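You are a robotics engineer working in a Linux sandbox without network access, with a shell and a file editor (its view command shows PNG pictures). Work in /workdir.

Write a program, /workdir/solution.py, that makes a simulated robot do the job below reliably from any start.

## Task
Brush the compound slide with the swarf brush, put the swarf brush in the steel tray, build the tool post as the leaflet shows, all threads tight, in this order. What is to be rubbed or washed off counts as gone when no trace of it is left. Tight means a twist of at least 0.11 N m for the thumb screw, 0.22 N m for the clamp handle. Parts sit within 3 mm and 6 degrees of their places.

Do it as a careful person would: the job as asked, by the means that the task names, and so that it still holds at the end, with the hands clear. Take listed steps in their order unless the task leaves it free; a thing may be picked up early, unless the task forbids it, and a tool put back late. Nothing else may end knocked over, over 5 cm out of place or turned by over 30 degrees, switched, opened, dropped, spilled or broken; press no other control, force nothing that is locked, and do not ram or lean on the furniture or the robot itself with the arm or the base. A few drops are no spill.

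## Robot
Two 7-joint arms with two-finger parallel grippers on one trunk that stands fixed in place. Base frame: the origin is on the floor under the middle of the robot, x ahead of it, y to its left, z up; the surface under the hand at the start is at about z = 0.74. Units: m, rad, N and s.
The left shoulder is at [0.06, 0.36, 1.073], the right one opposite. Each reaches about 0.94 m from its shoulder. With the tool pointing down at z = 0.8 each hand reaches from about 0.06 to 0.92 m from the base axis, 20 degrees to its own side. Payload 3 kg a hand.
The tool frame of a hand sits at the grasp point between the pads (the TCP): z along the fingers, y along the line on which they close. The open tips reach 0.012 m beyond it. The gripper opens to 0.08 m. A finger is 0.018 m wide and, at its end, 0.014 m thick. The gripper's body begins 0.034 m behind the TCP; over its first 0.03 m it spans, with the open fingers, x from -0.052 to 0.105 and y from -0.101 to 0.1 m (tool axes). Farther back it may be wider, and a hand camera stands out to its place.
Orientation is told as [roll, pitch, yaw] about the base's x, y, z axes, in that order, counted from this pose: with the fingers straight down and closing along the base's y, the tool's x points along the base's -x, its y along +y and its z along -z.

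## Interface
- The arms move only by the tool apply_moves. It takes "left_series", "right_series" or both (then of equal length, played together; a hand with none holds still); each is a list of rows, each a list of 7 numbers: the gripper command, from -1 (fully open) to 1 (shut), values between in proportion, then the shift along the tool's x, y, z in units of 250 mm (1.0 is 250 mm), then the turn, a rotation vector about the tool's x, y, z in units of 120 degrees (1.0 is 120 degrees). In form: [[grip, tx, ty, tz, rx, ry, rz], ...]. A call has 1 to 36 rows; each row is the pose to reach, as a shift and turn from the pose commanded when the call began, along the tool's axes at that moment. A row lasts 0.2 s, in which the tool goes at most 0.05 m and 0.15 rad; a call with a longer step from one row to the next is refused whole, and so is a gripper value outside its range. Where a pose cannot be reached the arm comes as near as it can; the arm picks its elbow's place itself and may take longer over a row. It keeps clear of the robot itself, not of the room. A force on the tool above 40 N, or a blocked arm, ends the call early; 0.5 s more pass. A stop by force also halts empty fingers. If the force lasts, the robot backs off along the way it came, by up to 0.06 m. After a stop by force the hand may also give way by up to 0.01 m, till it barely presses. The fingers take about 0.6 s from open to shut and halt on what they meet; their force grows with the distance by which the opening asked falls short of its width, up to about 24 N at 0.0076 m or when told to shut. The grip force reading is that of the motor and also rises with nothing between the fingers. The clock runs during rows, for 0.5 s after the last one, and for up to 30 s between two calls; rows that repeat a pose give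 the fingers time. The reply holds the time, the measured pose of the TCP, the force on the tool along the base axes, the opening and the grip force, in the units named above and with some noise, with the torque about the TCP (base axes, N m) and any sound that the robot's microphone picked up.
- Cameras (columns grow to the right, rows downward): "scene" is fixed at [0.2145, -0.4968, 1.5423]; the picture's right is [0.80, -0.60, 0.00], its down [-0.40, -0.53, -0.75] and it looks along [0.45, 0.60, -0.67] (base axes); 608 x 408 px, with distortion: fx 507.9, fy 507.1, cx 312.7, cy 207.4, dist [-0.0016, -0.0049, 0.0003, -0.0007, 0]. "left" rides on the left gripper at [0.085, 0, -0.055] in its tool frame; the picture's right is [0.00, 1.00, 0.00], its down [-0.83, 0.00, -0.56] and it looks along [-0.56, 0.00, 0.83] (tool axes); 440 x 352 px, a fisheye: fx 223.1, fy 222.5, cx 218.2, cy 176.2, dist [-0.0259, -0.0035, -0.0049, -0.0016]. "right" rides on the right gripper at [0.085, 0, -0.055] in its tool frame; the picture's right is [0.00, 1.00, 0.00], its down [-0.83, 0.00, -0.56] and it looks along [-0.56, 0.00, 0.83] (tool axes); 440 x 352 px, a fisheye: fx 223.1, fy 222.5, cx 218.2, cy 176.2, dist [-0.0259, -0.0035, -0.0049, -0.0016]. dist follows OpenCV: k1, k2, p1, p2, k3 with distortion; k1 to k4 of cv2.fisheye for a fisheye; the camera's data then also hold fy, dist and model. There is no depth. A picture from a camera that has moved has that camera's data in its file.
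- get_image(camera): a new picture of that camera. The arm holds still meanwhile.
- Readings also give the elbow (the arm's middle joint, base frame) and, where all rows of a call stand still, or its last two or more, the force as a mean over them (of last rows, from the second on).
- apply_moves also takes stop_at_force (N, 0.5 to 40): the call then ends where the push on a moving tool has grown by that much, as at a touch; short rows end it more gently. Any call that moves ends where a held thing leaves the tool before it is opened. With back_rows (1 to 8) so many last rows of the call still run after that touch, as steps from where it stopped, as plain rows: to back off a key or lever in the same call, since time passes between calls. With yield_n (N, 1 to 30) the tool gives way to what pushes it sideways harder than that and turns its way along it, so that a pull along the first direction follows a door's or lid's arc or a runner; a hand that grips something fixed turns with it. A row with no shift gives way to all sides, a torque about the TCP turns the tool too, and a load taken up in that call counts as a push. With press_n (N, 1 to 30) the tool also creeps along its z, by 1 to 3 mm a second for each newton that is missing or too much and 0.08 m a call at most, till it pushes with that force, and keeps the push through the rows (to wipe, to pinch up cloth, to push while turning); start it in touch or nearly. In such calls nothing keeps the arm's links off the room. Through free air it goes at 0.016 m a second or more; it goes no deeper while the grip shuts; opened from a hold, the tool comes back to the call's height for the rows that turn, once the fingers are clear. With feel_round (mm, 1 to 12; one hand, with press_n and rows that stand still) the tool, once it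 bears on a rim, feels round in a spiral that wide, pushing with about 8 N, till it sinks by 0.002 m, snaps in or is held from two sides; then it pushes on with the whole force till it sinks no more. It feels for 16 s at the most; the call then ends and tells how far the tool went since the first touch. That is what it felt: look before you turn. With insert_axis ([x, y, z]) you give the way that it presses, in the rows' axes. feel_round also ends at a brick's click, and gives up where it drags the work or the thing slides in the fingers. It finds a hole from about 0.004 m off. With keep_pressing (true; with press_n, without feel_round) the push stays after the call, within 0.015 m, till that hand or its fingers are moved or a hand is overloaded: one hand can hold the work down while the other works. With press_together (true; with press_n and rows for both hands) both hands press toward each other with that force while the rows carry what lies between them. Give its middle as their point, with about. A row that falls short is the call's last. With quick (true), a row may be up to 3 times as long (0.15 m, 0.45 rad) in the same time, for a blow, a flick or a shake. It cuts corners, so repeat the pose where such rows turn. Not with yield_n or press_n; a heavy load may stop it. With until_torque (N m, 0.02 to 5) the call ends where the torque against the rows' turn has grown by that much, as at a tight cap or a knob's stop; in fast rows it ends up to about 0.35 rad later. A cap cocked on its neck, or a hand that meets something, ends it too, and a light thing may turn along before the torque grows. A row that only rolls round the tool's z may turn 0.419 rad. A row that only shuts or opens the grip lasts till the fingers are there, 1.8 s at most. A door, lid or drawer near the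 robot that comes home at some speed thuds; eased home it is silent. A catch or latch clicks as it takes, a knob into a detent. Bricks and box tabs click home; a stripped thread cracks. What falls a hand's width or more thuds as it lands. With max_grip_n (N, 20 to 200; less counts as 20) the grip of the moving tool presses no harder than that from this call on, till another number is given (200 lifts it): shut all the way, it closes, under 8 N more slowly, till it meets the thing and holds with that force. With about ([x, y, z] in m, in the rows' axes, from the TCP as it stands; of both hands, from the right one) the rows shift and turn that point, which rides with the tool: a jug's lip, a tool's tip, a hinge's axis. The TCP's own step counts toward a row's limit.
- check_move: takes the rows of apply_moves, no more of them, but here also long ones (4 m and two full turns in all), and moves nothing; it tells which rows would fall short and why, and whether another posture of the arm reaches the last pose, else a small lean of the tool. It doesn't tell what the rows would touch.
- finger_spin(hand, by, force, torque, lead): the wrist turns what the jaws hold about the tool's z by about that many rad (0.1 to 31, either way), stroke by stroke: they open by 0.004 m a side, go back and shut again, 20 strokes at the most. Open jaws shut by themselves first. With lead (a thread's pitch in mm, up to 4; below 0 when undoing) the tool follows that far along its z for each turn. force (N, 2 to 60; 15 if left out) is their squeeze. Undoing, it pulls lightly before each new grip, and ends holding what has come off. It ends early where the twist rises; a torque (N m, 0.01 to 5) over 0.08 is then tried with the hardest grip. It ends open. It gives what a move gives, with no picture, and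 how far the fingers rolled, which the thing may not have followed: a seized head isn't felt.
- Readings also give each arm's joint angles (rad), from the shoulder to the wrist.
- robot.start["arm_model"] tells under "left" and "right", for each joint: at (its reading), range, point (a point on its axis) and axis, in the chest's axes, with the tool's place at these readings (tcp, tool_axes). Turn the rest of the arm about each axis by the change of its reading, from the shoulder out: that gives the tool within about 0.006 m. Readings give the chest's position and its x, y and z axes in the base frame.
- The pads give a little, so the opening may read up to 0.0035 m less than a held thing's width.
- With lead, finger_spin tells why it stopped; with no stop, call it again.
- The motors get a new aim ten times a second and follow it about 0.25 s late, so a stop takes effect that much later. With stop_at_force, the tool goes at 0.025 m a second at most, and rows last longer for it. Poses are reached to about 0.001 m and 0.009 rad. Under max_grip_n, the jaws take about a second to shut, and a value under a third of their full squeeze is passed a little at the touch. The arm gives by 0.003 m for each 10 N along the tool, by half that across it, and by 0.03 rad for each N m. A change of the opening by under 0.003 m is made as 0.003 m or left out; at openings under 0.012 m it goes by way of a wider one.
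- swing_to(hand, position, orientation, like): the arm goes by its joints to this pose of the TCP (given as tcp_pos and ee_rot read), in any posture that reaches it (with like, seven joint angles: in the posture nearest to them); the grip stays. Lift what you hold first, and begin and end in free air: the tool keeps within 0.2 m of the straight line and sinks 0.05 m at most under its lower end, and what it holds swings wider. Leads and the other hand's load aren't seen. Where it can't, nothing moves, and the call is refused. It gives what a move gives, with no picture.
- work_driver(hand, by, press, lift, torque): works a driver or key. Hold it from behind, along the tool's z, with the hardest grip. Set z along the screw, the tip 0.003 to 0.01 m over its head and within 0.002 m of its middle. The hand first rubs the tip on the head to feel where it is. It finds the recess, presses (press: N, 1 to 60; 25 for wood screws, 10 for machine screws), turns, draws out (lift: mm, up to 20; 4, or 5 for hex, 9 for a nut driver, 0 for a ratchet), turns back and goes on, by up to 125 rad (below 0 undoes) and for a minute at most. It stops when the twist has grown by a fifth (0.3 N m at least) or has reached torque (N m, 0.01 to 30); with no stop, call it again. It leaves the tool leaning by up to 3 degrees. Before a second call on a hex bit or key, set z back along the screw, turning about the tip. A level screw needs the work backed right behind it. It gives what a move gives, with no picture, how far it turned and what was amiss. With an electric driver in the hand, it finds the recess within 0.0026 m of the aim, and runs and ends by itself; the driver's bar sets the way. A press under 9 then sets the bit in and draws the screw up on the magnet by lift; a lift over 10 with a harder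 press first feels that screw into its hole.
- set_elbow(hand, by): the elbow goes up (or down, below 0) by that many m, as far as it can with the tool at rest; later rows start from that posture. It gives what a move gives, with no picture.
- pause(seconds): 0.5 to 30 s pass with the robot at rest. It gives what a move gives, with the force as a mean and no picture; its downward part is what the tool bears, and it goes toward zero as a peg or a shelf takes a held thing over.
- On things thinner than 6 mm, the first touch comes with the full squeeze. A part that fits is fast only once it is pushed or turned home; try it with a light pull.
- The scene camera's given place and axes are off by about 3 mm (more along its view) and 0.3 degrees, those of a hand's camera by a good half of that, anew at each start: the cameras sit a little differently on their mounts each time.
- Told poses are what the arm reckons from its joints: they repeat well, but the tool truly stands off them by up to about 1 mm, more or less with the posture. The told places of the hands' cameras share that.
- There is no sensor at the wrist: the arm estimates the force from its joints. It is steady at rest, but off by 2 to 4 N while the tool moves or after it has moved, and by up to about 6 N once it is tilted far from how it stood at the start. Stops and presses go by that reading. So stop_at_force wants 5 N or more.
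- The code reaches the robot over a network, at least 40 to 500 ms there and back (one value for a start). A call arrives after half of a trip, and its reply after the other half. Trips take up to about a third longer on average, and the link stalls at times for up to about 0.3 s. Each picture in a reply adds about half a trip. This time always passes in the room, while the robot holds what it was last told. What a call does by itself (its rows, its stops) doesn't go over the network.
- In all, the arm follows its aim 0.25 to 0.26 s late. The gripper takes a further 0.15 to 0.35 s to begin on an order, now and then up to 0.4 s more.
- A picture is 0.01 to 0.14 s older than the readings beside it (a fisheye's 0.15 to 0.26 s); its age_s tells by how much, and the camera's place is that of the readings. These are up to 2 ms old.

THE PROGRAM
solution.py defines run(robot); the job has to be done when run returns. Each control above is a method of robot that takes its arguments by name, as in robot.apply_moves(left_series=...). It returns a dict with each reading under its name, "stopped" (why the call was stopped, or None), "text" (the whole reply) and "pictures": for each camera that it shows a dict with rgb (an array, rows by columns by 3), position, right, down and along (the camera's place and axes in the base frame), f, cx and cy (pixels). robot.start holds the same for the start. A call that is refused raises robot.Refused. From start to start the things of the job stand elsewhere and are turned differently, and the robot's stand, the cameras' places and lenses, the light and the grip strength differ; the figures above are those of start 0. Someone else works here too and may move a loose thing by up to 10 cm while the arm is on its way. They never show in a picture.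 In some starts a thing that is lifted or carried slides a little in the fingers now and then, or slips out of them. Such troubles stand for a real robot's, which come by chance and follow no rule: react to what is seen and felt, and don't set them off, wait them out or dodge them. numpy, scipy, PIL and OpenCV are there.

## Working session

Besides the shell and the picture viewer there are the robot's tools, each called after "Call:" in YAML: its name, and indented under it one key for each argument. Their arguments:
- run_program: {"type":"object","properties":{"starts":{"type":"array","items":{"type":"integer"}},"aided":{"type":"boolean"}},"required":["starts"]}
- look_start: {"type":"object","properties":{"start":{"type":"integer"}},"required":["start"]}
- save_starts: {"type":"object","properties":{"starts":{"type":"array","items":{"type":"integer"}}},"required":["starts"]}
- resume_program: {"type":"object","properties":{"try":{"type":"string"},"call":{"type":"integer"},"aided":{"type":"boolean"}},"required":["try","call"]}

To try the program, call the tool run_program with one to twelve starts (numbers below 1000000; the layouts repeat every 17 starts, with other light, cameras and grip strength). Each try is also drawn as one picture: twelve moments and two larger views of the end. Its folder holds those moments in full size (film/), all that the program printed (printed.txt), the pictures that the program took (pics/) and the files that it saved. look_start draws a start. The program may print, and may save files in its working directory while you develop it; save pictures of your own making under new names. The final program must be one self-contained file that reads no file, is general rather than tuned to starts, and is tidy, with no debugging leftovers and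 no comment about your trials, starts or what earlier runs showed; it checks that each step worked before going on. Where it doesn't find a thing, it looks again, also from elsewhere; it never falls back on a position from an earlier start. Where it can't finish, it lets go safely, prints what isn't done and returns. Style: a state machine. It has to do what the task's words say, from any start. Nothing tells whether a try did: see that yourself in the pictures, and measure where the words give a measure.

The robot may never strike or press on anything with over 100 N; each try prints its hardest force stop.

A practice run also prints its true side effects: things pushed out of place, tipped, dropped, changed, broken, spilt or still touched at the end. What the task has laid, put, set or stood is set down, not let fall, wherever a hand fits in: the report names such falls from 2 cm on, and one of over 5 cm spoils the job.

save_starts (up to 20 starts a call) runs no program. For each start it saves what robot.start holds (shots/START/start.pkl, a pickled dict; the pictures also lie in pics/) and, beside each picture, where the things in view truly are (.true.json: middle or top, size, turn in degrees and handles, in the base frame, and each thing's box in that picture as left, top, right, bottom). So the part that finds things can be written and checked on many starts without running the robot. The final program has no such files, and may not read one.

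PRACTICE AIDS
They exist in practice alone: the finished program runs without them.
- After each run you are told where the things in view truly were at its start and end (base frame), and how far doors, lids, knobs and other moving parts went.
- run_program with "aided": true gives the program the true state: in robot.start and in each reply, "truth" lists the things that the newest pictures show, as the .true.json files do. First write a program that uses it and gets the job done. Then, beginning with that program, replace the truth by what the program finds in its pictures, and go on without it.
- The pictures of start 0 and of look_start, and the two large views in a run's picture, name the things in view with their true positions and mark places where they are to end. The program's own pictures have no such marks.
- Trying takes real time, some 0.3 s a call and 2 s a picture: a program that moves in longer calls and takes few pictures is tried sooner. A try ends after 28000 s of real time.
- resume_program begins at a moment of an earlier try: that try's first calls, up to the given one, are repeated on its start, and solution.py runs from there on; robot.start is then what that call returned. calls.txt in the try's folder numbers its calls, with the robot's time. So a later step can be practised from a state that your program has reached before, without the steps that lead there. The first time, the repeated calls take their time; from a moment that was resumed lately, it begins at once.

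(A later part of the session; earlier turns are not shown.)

```bash
cd /workdir && cat src/a* src/b* src/c*
```

```text
"""Brush the compound slide, put the brush in the tray and build the four-way tool post.

Lengths are in mm and angles in degrees, except where they pass to or from the robot.
A pose is a 4 x 4 matrix; most helpers also take stacks of poses.
"""
import itertools
from collections import Counter
from dataclasses import dataclass, replace
from enum import Enum, auto
from functools import cache, cached_property

import cv2
import numpy as np
from scipy import ndimage
from scipy.spatial.transform import Rotation

inv = np.linalg.inv
UP = np.array([0.0, 0.0, 1.0])


class Setback(Exception):
    """A step did not work out; looking again and trying anew may help."""


# ---------------------------------------------------------------- geometry

def shift(x=0.0, y=0.0, z=0.0):
    pose = np.eye(4)
    pose[:3, 3] = x, y, z
    return pose


def spin(vector):
    """The pose that turns by a rotation vector in radians."""
    pose = np.eye(4)
    pose[:3, :3] = Rotation.from_rotvec(vector).as_matrix()
    return pose


def turn(axis, degrees):
    return spin(np.eye(3)['xyz'.index(axis)] * np.radians(degrees))


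def apply(pose, points):
    return np.asarray(points, float) @ np.swapaxes(pose[..., :3, :3], -1, -2) + pose[..., None, :3, 3]


def point_in(pose, point):
    return pose[..., :3, :3] @ np.asarray(point, float) + pose[..., :3, 3]


def nudged(pose, step):
    """The pose shifted by step[:3] and turned about its own origin by step[3:] (radians)."""
    result = spin(step[3:]) @ pose
    result[:3, 3] = pose[:3, 3] + step[:3]
    return result


def step_between(start, end):
    return np.r_[end[:3, 3] - start[:3, 3], Rotation.from_matrix(end[:3, :3] @ start[:3, :3].T).as_rotvec()]


def twirled(pose, point, degrees):
    """The pose turned about the vertical through a point."""
    return shift(*point) @ turn('z', degrees) @ shift(*-point) @ pose


def dot(first, second):
    return np.einsum('...i,...i', first, second)


def norm(vectors):
    return np.sqrt(dot(vectors, vectors))


def unit(vectors):
    return vectors / (norm(vectors)[..., None] + 1e-12)


def angle_between(first, second):
    return np.degrees(np.arccos(np.clip(dot(unit(first), unit(second)), -1, 1)))


def heading(pose):
    return np.degrees(np.arctan2(pose[1, 0], pose[0, 0]))


def ticks(half, spacing):
    """Evenly spread middles of the pieces of [-half, half]."""
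    count = max(1, round(2 * half / spacing))
    return (np.arange(count) + 0.5) * 2 * half / count - half


def circle(radius, spacing):
    angles = ticks(np.pi, min(spacing / radius, 0.55))
    return np.stack([np.cos(angles), np.sin(angles), 0 * angles], 1)


# ---------------------------------------------------------------- shapes

@dataclass
class Shape:
    """A block, a rod along its z or a ball, with round holes (x, y, radius) through its z faces."""
    form: str
    pose: np.ndarray
    half: np.ndarray
    look: str
    holes: tuple = ()

    def moved(self, pose):
        return Shape(self.form, pose @ self.pose, self.half, self.look, self.holes)

    def corners(self):
        return apply(self.pose, np.array(list(itertools.product((-1, 1), repeat=3))) * self.half)

    def creases(self, spacing):
        """Rows of point, tangent and the two face normals along the sharp edges."""
        rows, axes = [], np.eye(3)
        if self.form == 'block':
            for i, a, b in itertools.product(range(3), (-1, 1), (-1, 1)):
                first, second = a * axes[i - 1], b * axes[i - 2]
                rows += [((first + second) * self.half + t * axes[i], axes[i], first, second)
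                         for t in ticks(self.half[i], spacing)]
        for face in (UP, -UP):
            if self.form == 'rod':
                rows += [((out + face) * self.half, np.cross(UP, out), out, face)
                         for out in circle(self.half[0], spacing)]
            for x, y, radius in self.holes:
                rows += [((x, y, 0) + out * radius + face * self.half, np.cross(UP, out), face, face)
                         for out in circle(radius, spacing)]
        return self._placed(np.reshape(rows, (-1, 4, 3)))

    def limbs(self, eye, spacing):
        """Rows like those of creases where a round surface turns away from the eye."""
        eye, radius = point_in(inv(self.pose), eye), self.half[0]
        toward = eye * (1, 1, self.form == 'ball')
        if self.form == 'block' or norm(toward) <= radius:
            return np.zeros((0, 4, 3))
        cosine, toward = radius / norm(toward), unit(toward)
        side = unit(np.cross(toward + (1e-6, 0, 0), UP))
        if self.form == 'rod':
            outs = cosine * toward + np.sqrt(1 - cosine ** 2) * np.array([side, -side])
            rows = [(out * radius + t * UP, UP, out + toward, out - toward)
                    for out in outs for t in ticks(self.half[2], spacing)]
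        else:
            ring = circle(radius, spacing) @ [side, np.cross(toward, side), toward]
            rows = [(out * radius, np.cross(toward, out), out + toward, out - toward)
                    for out in cosine * toward + np.sqrt(1 - cosine ** 2) * ring]
        return self._placed(np.array(rows))

    def skin(self, spacing):
        """Rows of point and normal all over the surface; a normal is as long as its patch is large."""
        rows, axes, (radius, _, height) = [], np.eye(3), self.half
        if self.form == 'ball':
            rings = [(np.sqrt(1 - z * z), z) for z in ticks(1, spacing / radius)]
            outs = [out * wide + z * UP for wide, z in rings for out in circle(radius, spacing)]
            rows = [(out * radius, out * 4 * np.pi * radius ** 2 / len(outs)) for out in outs]
        elif self.form == 'rod':
            spots = list(itertools.product(circle(radius, spacing), ticks(height, spacing)))
            rows = [(out * radius + z * UP, out * 4 * np.pi * radius * height / len(spots)) for out, z in spots]
        for i in {'block': (0, 1, 2), 'rod': (2,), 'ball': ()}[self.form]:
            spots = list(itertools.product(ticks(self.half[i - 2], spacing), ticks(self.half[i - 1], spacing)))
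            area = 4 * self.half[i - 1] * self.half[i - 2] / len(spots)
            for (u, v), sign in itertools.product(spots, (-1, 1)):
                if self.form == 'block' or np.hypot(u, v) < radius:
                    rows.append((u * axes[i - 2] + v * axes[i - 1] + sign * axes[i] * self.half, sign * area * axes[i]))
        return self._placed(np.reshape(rows, (-1, 2, 3)))

    def looks_at(self, points):
        """The look of points on the surface: the mouth of a hole is just a shade."""
        local, looks = apply(inv(self.pose), points), np.full(len(points), self.look, object)
        for x, y, radius in self.holes:
            looks[np.hypot(local[:, 0] - x, local[:, 1] - y) < radius] = 'shade'
        return looks.astype(str)

    def _placed(self, rows):
        rows = rows @ self.pose[:3, :3].T
        rows[:, 0] += self.pose[:3, 3]
        return rows

    def span(self, origins, directions):
        """How far along each ray the shape begins and ends; it is missed where the end comes first."""
        start = (origins - self.pose[:3, 3]) @ self.pose[:3, :3]
        way = directions @ self.pose[:3, :3] + 1e-9
        near, far = -np.inf, np.inf
        for i in {'block': (0, 1, 2), 'rod': (2,), 'ball': ()}[self.form]:
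            middle, width = -start[..., i] / way[..., i], np.abs(self.half[i] / way[..., i])
            near, far = np.maximum(near, middle - width), np.minimum(far, middle + width)
        if self.form != 'block':
            curved = np.array([1.0, 1.0, self.form == 'ball'])
            a, b, c = (way * way) @ curved, (way * start) @ curved, (start * start) @ curved - self.half[0] ** 2
            square = b * b - a * c
            width = np.where(square > 0, np.sqrt(np.abs(square)), -np.inf)
            near, far = np.maximum(near, (-b - width) / a), np.minimum(far, (-b + width) / a)
        return near, far

    def distance(self, points):
        """Distance from the surface, below zero inside."""
        local = np.abs((points - self.pose[:3, 3]) @ self.pose[:3, :3])
        if self.form == 'ball':
            return norm(local) - self.half[0]
        beyond = local - self.half
        if self.form == 'rod':
            beyond = np.stack([np.hypot(local[..., 0], local[..., 1]) - self.half[0], beyond[..., 2]], -1)
        return norm(np.maximum(beyond, 0)) + np.minimum(beyond.max(-1), 0)


def block(xs, ys, zs, look, holes=()):
    limits = np.array([xs, ys, zs], float)
    middle = limits.mean(1)
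    holes = tuple((x - middle[0], y - middle[1], radius) for x, y, radius in holes)
    return Shape('block', shift(*middle), np.abs(limits[:, 1] - middle), look, holes)


def rod(start, end, radius, look, bore=0.0):
    start, end = np.array(start, float), np.array(end, float)
    pose = shift(*(start + end) / 2)
    pose[:3, :3] = Rotation.align_vectors([end - start], [UP])[0].as_matrix()
    return Shape('rod', pose, np.array([radius, radius, norm(end - start) / 2]), look, ((0, 0, bore),) if bore else ())


def post(zs, radius, look, bore=0.0, at=(0, 0)):
    return rod((*at, zs[0]), (*at, zs[1]), radius, look, bore)


def flanks(outline, zs, look):
    """Blocks along both sides of an outline, which is given as pairs of x and half the width."""
    shapes = []
    for ((x0, y0), (x1, y1)), side in itertools.product(zip(outline, outline[1:]), (-1, 1)):
        along = shift(x0, side * y0) @ turn('z', side * np.degrees(np.arctan2(y1 - y0, x1 - x0)))
        shapes.append(block((0, np.hypot(x1 - x0, y1 - y0)), (0, -side * 1.4 * min(y0, y1)), zs, look).moved(along))
    return shapes


def ball(middle, radius, look):
    return Shape('ball', shift(*middle), np.full(3, float(radius)), look)


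# ---------------------------------------------------------------- the things of the job

@dataclass(eq=False)
class Kind:
    """The build of one sort of thing, in its own frame: z up when it stands as it is meant to.

    It rests on a flat top at the tilts in rests, and may be met at those in leans; a tilt is about y, or a
    pair about y and x. It looks the same again after a turn of repeat about z, which is 0 for round things.
    """
    name: str
    shapes: list
    spacing: float = 3.0
    rests: tuple = (0,)
    leans: tuple = ()
    repeat: float = 360

    @cached_property
    def creases(self):
        """The sharp edges, without those where a shape runs flush into another of its look."""
        kept = []
        for shape in self.shapes:
            rows, alike = shape.creases(self.spacing), [other for other in self.shapes if other.look == shape.look]
            points, _, first, second = rows.transpose(1, 0, 2)
            ahead, left, right = (np.min([other.distance(points + 0.3 * way) for other in alike], 0) < 0
                                  for way in (first + second, first - second, second - first))
            kept.append(rows[ahead | ~(left | right) | (dot(first, second) > 0.5)])
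        return np.concatenate(kept)

    @cached_property
    def skin(self):
        """Surface points, their normals and the look at each."""
        patches = [shape.skin(self.spacing) for shape in self.shapes]
        looks = np.concatenate([shape.looks_at(rows[:, 0]) for shape, rows in zip(self.shapes, patches)])
        points, normals = np.concatenate(patches).transpose(1, 0, 2)
        bare = np.min([shape.distance(points + 0.3 * unit(normals)) for shape in self.shapes], 0) > 0
        return points[bare], normals[bare], looks[bare]

    @cached_property
    def radius(self):
        return max(norm(shape.corners()).max() for shape in self.shapes)


@dataclass(eq=False)
class Thing:
    kind: Kind
    pose: np.ndarray

    @property
    def place(self):
        return self.pose[:3, 3]

    def shapes(self):
        return [shape.moved(self.pose) for shape in self.kind.shapes]

    def outline(self, eye):
        """Rows of point, tangent and two normals along all lines that may show as edges."""
        eye = point_in(inv(self.pose), eye)
        rows = np.concatenate([self.kind.creases] + [s.limbs(eye, self.kind.spacing) for s in self.kind.shapes])
        rows = rows @ self.pose[:3, :3].T
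        rows[:, 0] += self.place
        return rows


def board_shapes():
    shapes = [block((-140, 140), (-360, 360), (-15, 0), 'board'),
              block((-99, -71), (-125.6, 34.4), (0, 15.5), 'fixture', [(*at, 4.1) for at in RACK_HOLES]),
              block((-99, -71), (-169.6, -141.6), (0, 7.5), 'fixture', [(*PIN_STAND, 4.2)]),
              post((0, 9), 5.7, 'fixture', at=HANDLE_PEG)]
    shapes += [post((0, 8), 5.1, 'fixture', at=at) for at in PEGS]
    for x, y in itertools.product((-1, 1), repeat=2):
        shapes += [block((25 + 14 * x, 25 + 44 * x), (-10.3 + 74 * y, -10.3 + 84 * y), (0, 5.5), 'fixture'),
                   block((25 + 34 * x, 25 + 44 * x), (-10.3 + 54 * y, -10.3 + 74 * y), (0, 5.5), 'fixture')]
    for (x, y), along in itertools.product(((35, 231.5), (40, -200.3)), (-25, 25)):
        shapes.append(block((x + along - 4, x + along + 4), (y - 13, y + 13), (0, 7), 'fixture'))
    return shapes + [block((-105.5, -64.5), (y - 4, y + 4), (0, 6), 'fixture') for y in (122, 227)]


def turning_tool(colour):
    return Kind(f'{colour} tool', [block((-52, 44), (-6, 6), (-6, 6), colour),
                                   block((44, 56), (-5, 6), (-6, 5), 'tip')], 4)


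RACK_HOLES = [(-85, 20.4), (-85, -23.6), (-85, -67.6), (-85, -111.6)]
PIN_STAND = (-85, -155.6)
PEGS = [(-85, -205.6), (-85, -257.8), (-85, -312.6)]
HANDLE_PEG = (21.3, -275.2)
PIN_HOLE = (-19, -19)
SCREW_HOLES = [(22.5, 22.5), (-22.5, -22.5), (22.5, -22.5), (-22.5, 22.5)]
TABLE_TOP = -15

TABLE = Kind('table', [block((-200, 400), (-800, 800), (-50, TABLE_TOP), 'table')], 50)
LEAFLET = Kind('leaflet', [block((-211, 211), (0, 302), (-2, 0), 'paper').moved(foot @ turn('x', 62))
                           for foot in (turn('z', -90), shift(284) @ turn('z', 90))], 12)
BOARD = Kind('board', board_shapes(), 7)
TRAY = Kind('tray', [block((-136, 136), (-37, 37), (0, 4), 'tray')]
            + [block((-130, 130), (34 * side, 37 * side), (4, 18), 'tray') for side in (-1, 1)]
            + [block((133 * side, 136 * side), (-31, 31), (4, 18), 'tray') for side in (-1, 1)], 8, repeat=180)
SLIDE = Kind('compound slide', [
    block((-105, 45), (-35, 35), (-13, 0), 'slide', [(*PIN_HOLE, 4.2)]),
    block((-101, 41), (-30.5, 30.5), (-26, -13), 'dark'),
    post((0, 70.5), 6, 'chrome'),
    rod((-105, 0, -12), (-121.5, 0, -12), 12, 'chrome'),
    block((-135, -129), (-29, 29), (-16.5, -7.5), 'chrome'),
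    rod((-135, 22.3, -12), (-165, 22.3, -12), 4, 'chrome')], 5)
BRUSH = Kind('swarf brush', [
    block((-104, 6), (-4.6, 4.6), (-5, 5), 'green'),
    *flanks([(-104, 4.6), (-86, 9.7), (-41, 7), (-13, 8.2), (6, 17.6)], (-5, 5), 'green'),
    block((6, 19), (-17.6, 17.6), (-5, 5), 'green'),
    block((19, 46), (-18.5, 18.5), (-7, 7), 'ferrule'),
    block((46, 98), (-18, 18), (-6, 6), 'bristle')], 4)
PIN = Kind('index pin', [post((-10.5, 10.5), 3.6, 'chrome')], 1.6, (0, 90), (45,), 0)
SLEEVE = Kind('centre sleeve', [post((-20.5, 20.5), 9.6, 'brass', 6.4)], 3, (0, 90), (25, 65), 0)
TURRET = Kind('tool turret', [
    block((-29, 29), (-29, 29), (7, 21), 'dark', [(0, 0, 10.1)] + [(*at, 4) for at in SCREW_HOLES]),
    block((-16, 16), (-16, 16), (-10, 7), 'dark'),
    block((-29, 29), (-29, 29), (-21, -10), 'dark', [(0, 0, 10.1)])],
    4, (0,), (15,), 90)
RED_TOOL, BLUE_TOOL = turning_tool('red'), turning_tool('blue')
SCREW = Kind('thumb screw', [post((-5.6, 5.4), 8.7, 'chrome'), post((-35.5, -5.6), 3.6, 'dark')],
             2.5, (0, 80.2, 180), (50, 65, 95, 110), 0)
WASHER = Kind('thrust washer', [post((-1.7, 1.7), 12.8, 'brass', 6.1)], 2.5, (0,), (25, 50), 0)
COLLAR = Kind('spacing collar', [post((-6.8, 6.8), 11.6, 'chrome', 6.3)], 2.5, (0, 90), (22, 45, 68), 0)
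HANDLE = Kind('clamp handle', [
    post((-18, 0), 13.7, 'dark'),
    post((0, 18), 12.1, 'dark'),
    rod((12, 0, 10.9), (62, 0, 23.2), 3.4, 'chrome'),
    ball((70, 0, 26), 9.7, 'dark')], 3, (), (5, 40, (0, 90), (0, -90), (-9, 90), (-9, -90)))
REVERSIBLE = (PIN, SLEEVE, WASHER, COLLAR)

# Where the board's holes and pegs hold parts upright.
STANDS = {SCREW: [shift(*at, 36) for at in RACK_HOLES], PIN: [shift(*PIN_STAND, 10.5)],
          SLEEVE: [shift(*PEGS[0], 20.5)], WASHER: [shift(*PEGS[1], 8.6)], COLLAR: [shift(*PEGS[2], 7)],
          HANDLE: [shift(*HANDLE_PEG, 19)]}


# ---------------------------------------------------------------- cameras

# Log brightness, blue over red and green over both, all as against the board: mean and spread.
COLOUR_AXES = np.float32([[1 / 3, -1, -0.5], [1 / 3, 0, 1], [1 / 3, 1, -0.5]])
LOOKS = {
    'board': ((0.0, 0.0, 0.0), (0.2, 0.04, 0.012)),
    'table': ((-0.46, 0.09, -0.07), (0.17, 0.08, 0.014)),
    'fixture': ((-0.55, -0.17, -0.025), (0.4, 0.13, 0.03)),
    'hand': ((-0.3, 0.3, -0.07), (0.6, 0.2, 0.05)),
    'paper': ((0.25, 0.38, -0.06), (0.3, 0.08, 0.03)),
    'tray': ((-0.5, 0.4, -0.05), (0.3, 0.07, 0.02)),
    'slide': ((-0.05, 0.39, -0.06), (0.4, 0.06, 0.02)),
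    'chrome': ((0.0, 0.25, -0.06), (0.4, 0.16, 0.035)),
    'dark': ((-0.9, 0.22, -0.05), (0.45, 0.14, 0.035)),
    'brass': ((-0.55, -0.5, 0.12), (0.5, 0.25, 0.07)),
    'bristle': ((-1.2, 0.15, -0.04), (0.35, 0.12, 0.03)),
    'ferrule': ((-0.55, -0.11, 0.04), (0.25, 0.12, 0.03)),
    'green': ((-0.6, 0.4, 0.36), (0.3, 0.14, 0.14)),
    'red': ((-0.55, -0.5, -0.38), (0.35, 0.2, 0.1)),
    'blue': ((-0.45, 0.95, -0.16), (0.35, 0.25, 0.04)),
    'tip': ((-0.35, -0.05, 0.02), (0.45, 0.25, 0.07)),
}


def likelihood(colours, means, spreads):
    """Log likelihood of the colours under a long-tailed law, and their squared misfit."""
    misfit = ((colours - means) / spreads) ** 2 @ np.ones(3, np.float32)
    return -np.log(spreads) @ np.ones(3, np.float32) - 3.5 * np.log1p(misfit / 4), misfit


class Lens:
    """A hand's fisheye camera, and how it truly sits on its mount."""

    def __init__(self, picture):
        self.focus = np.array([picture['f'], picture['fy']])
        self.centre = np.array([picture['cx'], picture['cy']])
        self.bend = np.r_[np.array(picture['dist'])[::-1], 1]
        self.pose = np.eye(4)
        height, width = picture['rgb'].shape[:2]
        flat = (np.dstack(np.meshgrid(np.arange(width), np.arange(height))) - self.centre) / self.focus
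        angles = np.linspace(0, 1.25, 200)
        off = np.interp(norm(flat)[..., None], angles * np.polyval(self.bend, angles ** 2), angles)
        self.rays = np.dstack([unit(flat) * np.sin(off), np.cos(off)])
        self.usable = off[..., 0] < 0.98

    def project(self, points):
        aside = norm(points[..., :2])[..., None] + 1e-9
        off = np.minimum(np.arctan2(aside, points[..., 2:]), 1.3)
        return points[..., :2] * (off * np.polyval(self.bend, off * off) / aside) * self.focus + self.centre


def sample(image, pixels, outside=0.0):
    """The image's values at pixel places of any shape, interpolated."""
    flat = np.ascontiguousarray(pixels, np.float32).reshape(-1, 2)
    padded = np.zeros((len(flat) // 1024 + 1, 1024, 2), np.float32)
    padded.reshape(-1, 2)[:len(flat)] = flat
    values = cv2.remap(image, padded, None, cv2.INTER_LINEAR, borderValue=(outside,) * 3)
    return values.reshape(-1, *image.shape[2:])[:len(flat)].reshape(pixels.shape[:-1] + image.shape[2:])


class View:
    """One picture of a hand's camera; hand is the gripper as it stood, which hides part of the room."""

    def __init__(self, picture, lens, hand):
        self.lens, self.hand = lens, hand
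        self.told = shift(*np.array(picture['position']) * 1000)
        self.told[:3, :3] = Rotation.from_matrix(np.array([picture[k] for k in ('right', 'down', 'along')]).T).as_matrix()
        self.rgb = cv2.GaussianBlur(picture['rgb'].astype(np.float32), (0, 0), 0.6)
        self.colours = None

    @property
    def pose(self):
        return self.told @ self.lens.pose

    @property
    def eye(self):
        return self.pose[:3, 3]

    def project(self, points):
        pose = self.pose
        return self.lens.project((points - pose[:3, 3]) @ pose[:3, :3])

    def gradients(self, points):
        """How the pixel of each point moves with its x, y and z: shape (..., 3, 2)."""
        return (self.project(points[..., None, :] + 0.1 * np.eye(3)) - self.project(points)[..., None, :]) / 0.1

    def shows(self, points, things):
        """Which points lie in the picture with none of the things in front of them."""
        shown = sample(self.lens.usable.astype(np.float32), self.project(points)) > 0.99
        if not shown.any():
            return shown
        reach = norm(self.eye - points)
        ways = (self.eye - points) / reach[:, None]
        for shape in (shape for thing in [self.hand, *things] for shape in thing.shapes()):
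            toward = shape.pose[:3, 3] - self.eye
            close = shown & (toward @ toward - (ways @ toward) ** 2 < shape.half @ shape.half)
            if close.any():
                near, far = shape.span(points[close], ways[close])
                shown[close] = ~((near < far) & (far > 0) & (near < reach[close] - 20))
        return shown

    def expect(self, things):
        """Take note of what the known things should look like here, so that anything else stands out.

        The first call also finds the colour of the light, from where the board should be bare.
        """
        self.depth = np.where(self.lens.usable, 1e4, 0).astype(np.float32)
        looks = np.full(self.depth.shape, len(LOOKS))
        eye, rays = self.eye, self.lens.rays @ self.pose[:3, :3].T
        for shape in (shape for thing in [self.hand, *things] for shape in thing.shapes()):
            toward = shape.pose[:3, 3] - eye
            beside = toward @ toward - shape.half @ shape.half
            close = np.nonzero(rays @ toward > (np.sqrt(beside) if beside > 0 else -np.inf))
            near, far = shape.span(eye, rays[close])
            hit = (near < far) & (near > 0) & (near < self.depth[close])
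            close = close[0][hit], close[1][hit]
            self.depth[close], looks[close] = near[hit], list(LOOKS).index(shape.look)
        where = {look: looks == i for i, look in enumerate(LOOKS)}
        means, spreads = np.array([*LOOKS.values(), LOOKS['hand']], np.float32)[looks].transpose(2, 0, 1, 3)
        if self.colours is None:
            choices = (where['board'] & (self.depth < 450), where['board'] | where['table'], self.lens.usable)
            reference = next(pixels for pixels in choices if pixels.sum() > 3000)
            colours = np.log(self.rgb + 10) @ COLOUR_AXES
            self.colours = colours - np.median((colours - means)[reference], 0)
        off = self.colours - means
        for look, tighter in (('board', (0.8, 0.9, 0.9)), ('table', (0.8, 0.55, 0.9))):
            plain = (where[look] & (norm(off / spreads) < 3.5)).astype(np.float32)
            local = cv2.blur(off * plain[..., None], (25, 25)) / (cv2.blur(plain, (25, 25))[..., None] + 0.03)
            means[where[look]] += local[where[look]]
            spreads[where[look]] *= np.float32(tighter)
        self.expected, misfit = likelihood(self.colours, means, spreads)
        even = (ndimage.maximum_filter(looks, 4) == ndimage.minimum_filter(looks, 4)) & (looks < len(LOOKS))
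        self.telling = np.float32(np.where(even, 1, 0.4) * ~where['paper'])
        self.on_table = where['table']
        shade, odd = np.clip((means - self.colours)[..., 0] / 0.3 - 0.4, -1, 0.5), np.clip(misfit / 5 - 1, -1, 1)
        mirror = np.maximum(np.maximum(shade, 0.3 * odd), np.where(self.on_table, 0, -0.3))
        self.evidences = {look: np.float32(value * self.telling)
                          for look, value in (('shade', shade), ('odd', odd), ('mirror', mirror))}

    def evidence(self, look):
        """Per pixel, from -1 to 1: does it show this look rather than what was expected?"""
        if look not in self.evidences:
            likely, misfit = likelihood(self.colours, *np.float32(LOOKS[look]))
            value = np.clip(np.minimum((likely - self.expected) / 2.5, 1.3 - misfit / 7), -1, 1)
            if look in ('dark', 'chrome'):
                value[self.on_table] = np.maximum(value, 0.3 * self.evidences['odd'])[self.on_table]
            self.evidences[look] = np.float32(value * self.telling)
        return self.evidences[look]
```

```bash
cd /workdir && cat src/d* src/e* src/f*
```

```text
# ---------------------------------------------------------------- fitting models to pictures

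@dataclass
class Edges:
    """Points of a thing's outline in one view, with the picture's edges found across each."""
    points: np.ndarray
    slopes: np.ndarray
    offsets: np.ndarray
    strengths: np.ndarray

    def match(self, moved, width):
        """For an outline moved by so many pixels: where the edges near it lie, and how sure that is."""
        weights = self.strengths * np.exp(-0.5 * ((self.offsets - moved[:, None]) / width) ** 2)
        total = weights.sum(1) + 1e-9
        return (weights * self.offsets).sum(1) / total, total / (total + 0.5)


def find_edges(view, thing, things, reach):
    points, tangents, first, second = thing.outline(view.eye).transpose(1, 0, 2)
    facing = np.array([dot(normal, view.eye - points) > 0 for normal in (first, second)])
    outward = unit(first + second)
    keep = facing.any(0)
    keep[keep] = view.shows((points + 0.4 * outward)[keep], things)
    points, tangents, outward = points[keep], tangents[keep], outward[keep]
    gradients = view.gradients(points)
    along = np.einsum('ni,nij->nj', tangents, gradients)
    across = unit(along[:, ::-1] * (1, -1))
    across *= np.where(np.einsum('ni,nij,nj->n', outward, gradients, across) < 0, -1, 1)[:, None]
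    steps = np.arange(-reach - 1.0, reach + 1.1, 0.5)
    lines = view.project(points)[:, None] + steps[:, None] * across[:, None]
    profile = sum(sample(view.rgb, lines + side * unit(along)[:, None]) for side in (-0.8, 0.8))
    level = profile.mean((1, 2))[:, None] + 100
    rise = norm(profile[:, 2:] - profile[:, :-2]) / level
    before, peak, after = rise[:, :-2], rise[:, 1:-1], rise[:, 2:]
    offsets = steps[2:-2] + 0.25 * np.clip((after - before) / np.maximum(2 * peak - before - after, 1e-6), -1, 1)
    strengths = (peak > before) * (peak >= after) * peak ** 2 / (peak ** 2 + 0.08 ** 2)
    strengths *= np.minimum(norm(along) / 0.5, 1)[:, None]
    return Edges(points, np.einsum('nij,nj->ni', gradients, across), offsets, strengths)


FREE = np.array([8, 8, 8, 0.3, 0.3, 0.3])
LEVEL = np.array([8, 8, 0.05, 0.001, 0.001, 0.3])
MOUNT = np.array([1.5, 1.5, 1.5, 0.005, 0.005, 0.005])


def pivoting(thing, pivot, spreads):
    """The slack of a thing that shifts along and turns about the axes of the pivot by about so much."""
    axes = pivot[:3, :3]
    steps = np.block([[axes, np.cross(axes.T, thing.place - pivot[:3, 3]).T], [0 * axes, axes]]) * spreads
    return steps @ steps.T


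def fit(slack, views, others, reaches=(5, 3, 2)):
    """Move things and lenses until outlines lie on the pictures' edges.

    slack gives for each how far it is likely off: three shifts and three turns, or a 6 x 6 covariance.
    Returns the share of the outlines that has found an edge.
    """
    movers = list(slack)
    slots = {mover: slice(6 * i, 6 * i + 6) for i, mover in enumerate(movers)}
    anchors = {mover: mover.pose if isinstance(mover, Thing) else np.eye(4) for mover in movers}
    things = [mover for mover in movers if isinstance(mover, Thing)]
    scene = things + [thing for thing in others if thing not in slack]
    stiffness = np.zeros((6 * len(movers),) * 2)
    for mover, spread in slack.items():
        stiffness[slots[mover], slots[mover]] = inv(np.diag(spread ** 2) if spread.ndim == 1 else spread)
    for reach in reaches:
        found, blocks = [], []
        for view, thing in itertools.product(views, things):
            edges = find_edges(view, thing, scene, reach)
            rows = np.zeros((len(edges.points), len(stiffness)))
            rows[:, slots[thing]] = np.c_[edges.slopes, np.cross(edges.points - thing.place, edges.slopes)]
            if view.lens in slack:
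                axes, turning = view.told[:3, :3], np.cross(edges.points - view.eye, edges.slopes)
                rows[:, slots[view.lens]] = -np.c_[edges.slopes @ axes, turning @ axes]
            found.append(edges)
            blocks.append(rows)
        edges = Edges(*(np.concatenate([getattr(e, name) for e in found]) for name in Edges.__annotations__))
        rows, step = np.concatenate(blocks), np.zeros(len(stiffness))
        if not len(rows):
            return 0.0
        strayed = np.concatenate([step_between(anchors[mover], mover.pose) for mover in movers])
        for width in np.geomspace(0.6 * reach, max(0.2 * reach, 0.6), 10):
            targets, sureness = edges.match(rows @ step, width)
            weighted = rows.T * sureness / 4
            step = np.linalg.solve(weighted @ rows + stiffness, weighted @ targets - stiffness @ strayed)
        for mover in movers:
            mover.pose = nudged(mover.pose, step[slots[mover]])
    return 1.5 * edges.match(rows @ step, 0.7)[1].mean()


# ---------------------------------------------------------------- the gripper, in its tool frame

WIDE_OPEN = 80.0
BACK_OFF = 28
PAD_MIDDLE, PAD_HALF = np.array([0, 2.9]), np.array([8.5, 8.5])
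PADS = Kind('pads', [block((-8.6, 8.6), (40.3 * side, 49.4 * side), (-6.2, 9.4), 'hand') for side in (-1, 1)], 2)
HOUSING = [block((-20.5, 20.5), (-101, 101), (-107, -34), 'hand'), block((-52, -20), (-15, 15), (-78, -45), 'hand')]
CAMERA = block((-13, 13), (-15, 15), (-28, 0), 'hand').moved(shift(85, 0, -55) @ turn('y', -34))
BODY = Kind('hand', HOUSING + [
    CAMERA, CAMERA.moved(shift(z=-BACK_OFF)), post((-125, -109), 90, 'hand'),
    block((-30, 30), (-12, 12), (-10, 0), 'hand').moved(shift(52, 0, -77) @ turn('y', -19))], 11)
BODY_POINTS = np.vstack([BODY.skin[0][BODY.skin[1][:, 2] > -1], BODY.creases[BODY.creases[:, 2:, 2].max(1) > 0.5, 0]])


def hand_kind(opening):
    """What a hand's own camera sees of it."""
    shapes, inner = list(HOUSING), opening / 2
    for side in (-1, 1):
        slant = block((-9, 9), (-6, 6), (-15, 15), 'hand').moved(shift(0, side * (inner + 14), -14) @ turn('x', 35 * side))
        shapes += [block((-9, 9), (side * inner, side * (inner + 14)), (-9, 12.2), 'hand'), slant,
                   block((-10, 10), (side * (inner + 10), side * (inner + 27)), (-34, -24), 'hand')]
    return Kind('hand', shapes)


def finger_points(shut, opened):
    """Points round the room that the fingers need to come in along z and to go between two openings."""
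    inner, outer = shut / 2 + 1, opened / 2 + 14
    profile = [(y, 12.2) for y in np.linspace(inner, outer, 5)] + [(inner, z) for z in (4, -4, -12, -23)]
    profile += [(outer + wider, z) for wider, z in ((0, 6), (0, -1), (4, -8), (9, -15), (13, -23), (13, -30))]
    return np.array([(x, y * side, z) for x in (-9, -3, 3, 9) for y, z in profile for side in (-1, 1)])


# ---------------------------------------------------------------- finding things

class Terrain:
    """The height of the things' tops over each square millimetre round a middle point."""
    HALF = np.array([350, 700])

    def __init__(self, middle, things):
        self.corner = np.round(middle[:2]) - self.HALF
        self.top = np.zeros(2 * self.HALF, np.float32)
        self.widened = {0: self.top}
        for shape in (shape for thing in things for shape in thing.shapes()):
            corners = shape.corners()[:, :2] - self.corner
            low, high = (np.clip(c, 0, 2 * self.HALF).astype(int) for c in (corners.min(0), corners.max(0) + 1))
            top = self.top[low[0]:high[0], low[1]:high[1]]
            if shape.form == 'block' and min(shape.half[:2]) > 100 and shape.pose[2, 2] > 0.9999:
                outline = cv2.convexHull(np.int32(np.round(corners - low)[:, ::-1]))
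                np.maximum(top, cv2.fillConvexPoly(top * 0, outline, shape.pose[2, 3] + shape.half[2]), out=top)
            elif top.size:
                starts = np.dstack([*np.mgrid[low[0]:high[0], low[1]:high[1]], np.full(top.shape, 2000.0)])
                near, far = shape.span(starts + (*self.corner, 0), -UP)
                np.maximum(top, np.where(near < far, 2000 - near, 0), out=top)

    def height(self, points, margin=0):
        """The highest top within the margin of each point."""
        if margin not in self.widened:
            disc = np.hypot(*np.mgrid[-margin:margin + 1, -margin:margin + 1]) <= margin + 0.3
            self.widened[margin] = cv2.dilate(self.top, disc.astype(np.uint8))
        cells = np.clip(points[..., :2] - self.corner + 0.5, 0, 2 * self.HALF - 1).astype(int)
        return self.widened[margin][cells[..., 0], cells[..., 1]]

    def settled(self, kind, poses):
        """The poses moved straight up or down until the thing touches."""
        solid = kind.skin[0][kind.skin[2] != 'shade']
        points = apply(poses, solid[thinned(len(solid), 250)])
        poses = poses.copy()
        poses[:, 2, 3] += (self.height(points) - points[..., 2]).max(1)
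        return poses


def thinned(count, most):
    return np.random.default_rng(0).permutation(count)[:most]


def nearest_views(views, point, count):
    """The views that show a point best."""
    def worth(view):
        toward = point - view.eye
        return (sample(view.depth, view.project(point)) > norm(toward) - 30) * (unit(toward) @ view.pose[:3, 2]) / norm(toward)
    return sorted(views, key=worth, reverse=True)[:count]


def support(kind, poses, views, detail=10):
    """For each pose: the area in mm2 that speaks for it less that against it, and the area in sight.

    Bright steel shows as such only where it mirrors the room; where it mirrors the table it hardly stands out.
    """
    chosen = thinned(len(kind.skin[0]), int(detail * max(kind.radius, 40)))
    points, normals, looks = (column[chosen] for column in kind.skin)
    patches = norm(normals) * len(kind.skin[0]) / len(chosen)
    points, normals = apply(poses, points), unit(normals) @ np.swapaxes(poses[:, :3, :3], 1, 2)
    weights = np.array([norm(view.eye - points[0, 0]) ** -2 for view in views])
    gained, shown = 0, 0
    for view, weight in zip(views, weights / weights.sum()):
        back = unit(view.eye - points)
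        facing = np.maximum(dot(normals, back), 0)
        pixels, dim = view.project(points), 2 * facing * normals[..., 2] < back[..., 2]
        areas = weight * patches * facing * (sample(view.depth, pixels) > norm(points - view.eye) - 6)
        for look in np.unique(looks):
            here = looks == look
            values = sample(view.evidence(look), pixels[:, here])
            if look == 'chrome':
                values = np.where(dim[:, here], sample(view.evidence('mirror'), pixels[:, here]), values)
            gained = gained + (areas[:, here] * values).sum(1)
        shown = shown + areas.sum(1)
    return gained, shown


class Spots:
    """Places just over the table top where several views agree on a look that was not expected."""

    def __init__(self, views, terrain, board):
        xs, ys = np.mgrid[-196:200:2.0, -500:500:2.0]
        self.floor = apply(board.pose, np.dstack([xs, ys, 0 * xs]))
        self.floor[..., 2] = terrain.height(self.floor)
        self.layers = []
        for height in (4, 11, 22, 42):
            points, sights = self.floor + height * UP, []
            for view in views:
                close = np.nonzero(norm(points - view.eye) < 330)
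                pixels, reach = view.project(points[close]), norm(points[close] - view.eye)
                sights.append((view, close, pixels, (sample(view.depth, pixels) > reach - 6) * (200 / reach) ** 2))
            self.layers.append(sights)

    def best(self, shape, look):
        """The middles of the patches of this shape's size that have most of the look."""
        maps = []
        for sights in self.layers:
            gained, weight = np.zeros((2, *self.floor.shape[:2]), np.float32)
            for view, close, pixels, weights in sights:
                gained[close] += weights * sample(view.evidence(look), pixels)
                weight[close] += weights
            maps.append(ndimage.gaussian_filter((gained - 0.3) / (weight + 0.3), 0.2 * np.median(shape.half)))
        merit, spots = np.max(maps, 0) + 0.65, []
        for _ in range({'chrome': 10, 'odd': 10, 'dark': 3, 'brass': 4}.get(look, 1)):
            spot = self.floor[np.unravel_index(merit.argmax(), merit.shape)]
            peak = merit.max()
            if peak <= 0:
                break
            for _ in range(5):
                around = norm((self.floor - spot)[..., :2]) < max(1.2 * shape.half.max(), 10)
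                weights = np.maximum(merit[around] - peak / 2, 1e-6)
                spot = weights @ self.floor[around] / weights.sum()
            merit[around] = 0
            spots.append(spot)
        return spots


def tilted(tilt):
    about_y, about_x = tilt if isinstance(tilt, tuple) else (tilt, 0)
    return turn('y', about_y) @ turn('x', about_x)


def orientations(kind):
    """All the ways that a thing may lie, about 15 degrees apart."""
    poses = []
    for tilt in (*kind.rests, *kind.leans):
        upright = tilt in (0, 180)
        headings = np.arange(0, (kind.repeat or 1) if upright else 360, 10 if kind.radius > 45 else 15)
        poses += [turn('z', angle) @ tilted(tilt) for angle in headings]
    return np.array(poses)


def climb(kind, pose, views, terrain, stride):
    """A pose near this one that the views speak for more."""
    moves = [(x, y, 0, 0, 0, z) for x, y, z in itertools.product((0, -1, 1), repeat=3)]
    if kind.leans:
        moves += [(x * way, y * way, 0, y, -x, 0) for x, y, _ in circle(1, 0.8) for way in (-0.5, 0, 0.5)]
    moves = np.array(moves) * np.repeat([1, 1.5 / kind.radius], 3)
    step = stride
    for _ in range(12):
        poses = np.array([nudged(pose, move * step) for move in moves])
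        poses = terrain.settled(kind, poses) if terrain else poses
        best = np.argmax(support(kind, poses, views, 3.75)[0])
        pose, step = poses[best], step if best else step / 2
        if step < stride / 5:
            break
    return pose


def guesses(kind, shape, spot, views, terrain):
    """The few most likely poses of a thing, one shape of which shows at this spot."""
    stride = 1.2 * kind.spacing
    turned = orientations(kind) @ shift(*-shape.pose[:3, 3])
    reach = range(-1, 2) if len(turned) > 60 else range(-2, 3)
    poses = np.array([shift(*spot + (stride * x, stride * y, 0)) @ turned for x in reach for y in reach])
    poses = terrain.settled(kind, poses.reshape(-1, 4, 4))
    poses = poses[np.argsort(-support(kind, poses, views, 2)[0])]
    chosen = []
    while len(poses) and len(chosen) < 3:
        chosen.append(climb(kind, poses[0], views, terrain, stride / 1.5))
        axis = 2 if kind.repeat == 0 else 0
        poses = poses[angle_between(poses[:, :3, axis], poses[0, :3, axis]) > 28]
    return np.array(chosen)


def level_out(thing, terrain):
    """Put a thing that nearly rests flat on what is under it exactly so; tell whether it does."""
    kind, axis = thing.kind, thing.pose[:3, 2]
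    tilt = angle_between(axis, UP)
    tilts = [*kind.rests, *(180 - rest for rest in kind.rests if kind in REVERSIBLE)]
    for rest in tilts:
        if abs(tilt - rest) < min(250 / kind.radius, 15) and (kind is not SCREW or abs(tilt - rest) < 6):
            pose = nudged(thing.pose, np.r_[0, 0, 0, unit(np.cross(UP, axis)) * np.radians(rest - tilt)])
            points = apply(pose, np.concatenate([kind.creases[:, 0], kind.skin[0]]))
            lowest = points[:, 2].min()
            floors = terrain.height(points[points[:, 2] < lowest + 0.7])
            floor = floors[np.argmin(np.abs(floors - lowest))]
            if abs(floor - lowest) < 3 and np.mean(np.abs(floors - floor) < 1) > 0.3:
                thing.pose = shift(z=floor - lowest) @ pose
                return True
    return False


def stand_up(thing, board):
    """Put a round thing that is nearly upright on one of its stands exactly so; tell whether it is."""
    axis = thing.pose[:3, 2] * (np.sign(thing.pose[2, 2]) if thing.kind in REVERSIBLE else 1)
    for stand in STANDS.get(thing.kind, []) if thing.kind.repeat == 0 and angle_between(axis, UP) < 12 else []:
        off = point_in(board.pose, stand[:3, 3]) - thing.place
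        if norm(off) < 3.5:
            thing.pose = nudged(thing.pose, np.r_[0, 0, off[2], np.cross(axis, UP)])
            return True
    return False


def touch_down(thing, board):
    """Put the lowest point of a leaning thing on the board or the table, if it is nearly so; returns that point."""
    points = apply(thing.pose, np.concatenate([thing.kind.creases[:, 0], thing.kind.skin[0]]))
    foot = points[points[:, 2].argmin()]
    gap = min(foot[2] - board.place[2] - (0, TABLE_TOP), key=abs)
    if thing.kind.leans and abs(gap) < 4:
        thing.pose = shift(z=-gap) @ thing.pose
        return shift(*foot - gap * UP)
    return None


def refine(thing, views, scene, terrain, reaches=(5, 3, 2)):
    """Fit a loose thing to the views; returns how well the edges and the colours bear it out."""
    tilting = 0.6 if thing.kind.leans else 0.04
    outlined = fit({thing: FREE * (1, 1, 0.3, tilting, tilting, 1)}, views, scene, reaches)
    if stand_up(thing, scene[0]) or level_out(thing, terrain):
        outlined = fit({thing: LEVEL}, views, scene, (3, 2))
    elif (foot := touch_down(thing, scene[0])) is not None:
        outlined = fit({thing: pivoting(thing, foot, (8, 8, 0.2, 0.15, 0.15, 0.3))}, views, scene, (3, 2))
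    return outlined, *coloured(thing, views)


def coloured(thing, views):
    """The area that speaks for the thing by its colours, and what share that is of the area in sight."""
    (gained,), (shown,) = support(thing.kind, thing.pose[None], views)
    return gained, gained / (shown + 1)


def convincing(outlined, share):
    return outlined > 0.5 and share > 0 and outlined + 0.5 * share > 0.67


def overlap(first, second):
    points = np.vstack([apply(first.pose, first.kind.skin[0]), [shape.pose[:3, 3] for shape in first.shapes()]])
    return min(shape.distance(points).min() for shape in second.shapes()) < -2


def on_stand(kind, stand, views):
    """The most likely pose of a thing that is on this stand."""
    poses = stand @ np.array([turn('z', angle) for angle in np.arange(0, kind.repeat or 1, 5)])
    return poses[[np.argmax(support(kind, poses, views)[0])]]


def search(wanted, views, scene, any_look=False):
    """Find things of the wanted kinds, as many of each as it is listed, among what the scene doesn't explain."""
    for view in views:
        view.expect(scene)
    board = scene[0]
    terrain = Terrain(board.place, scene)
    bare = Terrain(board.place, [Thing(Kind('board', BOARD.shapes[:1] + TABLE.shapes), board.pose)])
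    spots, offers = Spots(views, terrain, board), []
    for kind in dict.fromkeys(wanted):
        ground = bare if kind.radius > 130 else terrain
        leads = [(shape, spot) for shape in kind.shapes if shape is kind.shapes[0] or shape.form == 'ball'
                 for spot in spots.best(shape, 'odd' if any_look else shape.look)]
        leads += [(None, board.pose @ stand) for stand in STANDS.get(kind, [])]
        for shape, lead in leads:
            best_views = nearest_views(views, lead + 10 * UP if shape else lead[:3, 3], 5)
            poses = guesses(kind, shape, lead, best_views[:3], ground) if shape else on_stand(kind, lead, best_views)
            gained = support(kind, poses, best_views)[0]
            for pose in poses[gained > max(0.5 * gained.max(), 0)]:
                thing = Thing(kind, pose)
                outlined, gained, share = refine(thing, best_views, scene, terrain, (14, 9, 5, 3, 2) if kind.radius > 100 else (5, 3, 2))
                offered(thing, outlined, gained, share)
                if convincing(outlined, share):
                    offers.append((gained / share * (share + 0.2) * (outlined - 0.3) ** 2, thing))
    found, missing = [], list(wanted)
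    for _, thing in sorted(offers, key=lambda offer: -offer[0]):
        if thing.kind in missing and not any(overlap(thing, other) or overlap(other, thing) for other in found):
            found.append(thing)
            missing.remove(thing.kind)
    return found


def best_rectangle(views, shade, face, poses):
    """The pose at which a block's upper face has most of a shade within its rim, as against just outside it."""
    points, _, first, second = face.creases(45).transpose(1, 0, 2)
    upper = np.maximum(first @ face.pose[:3, 2], second @ face.pose[:3, 2]) > 0.9
    points, outward = points[upper], (first + second - face.pose[:3, 2])[upper]
    contrast = 0
    for view in views:
        image = cv2.GaussianBlur(view.rgb @ np.float32(shade), (0, 0), 2.5)
        inner, outer = (sample(image, view.project(apply(poses, points + side * outward))) for side in (-14, 14))
        contrast = contrast + np.clip(inner - outer, -20, 60).mean(1)
    return poses[np.argmax(contrast)], contrast.max() / len(views)


def spread_over(xs, ys, height, headings):
    places = np.array([shift(x, y, height) for x in xs for y in ys])
    return (places[:, None] @ np.array([turn('z', angle) for angle in headings])).reshape(-1, 4, 4)
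```

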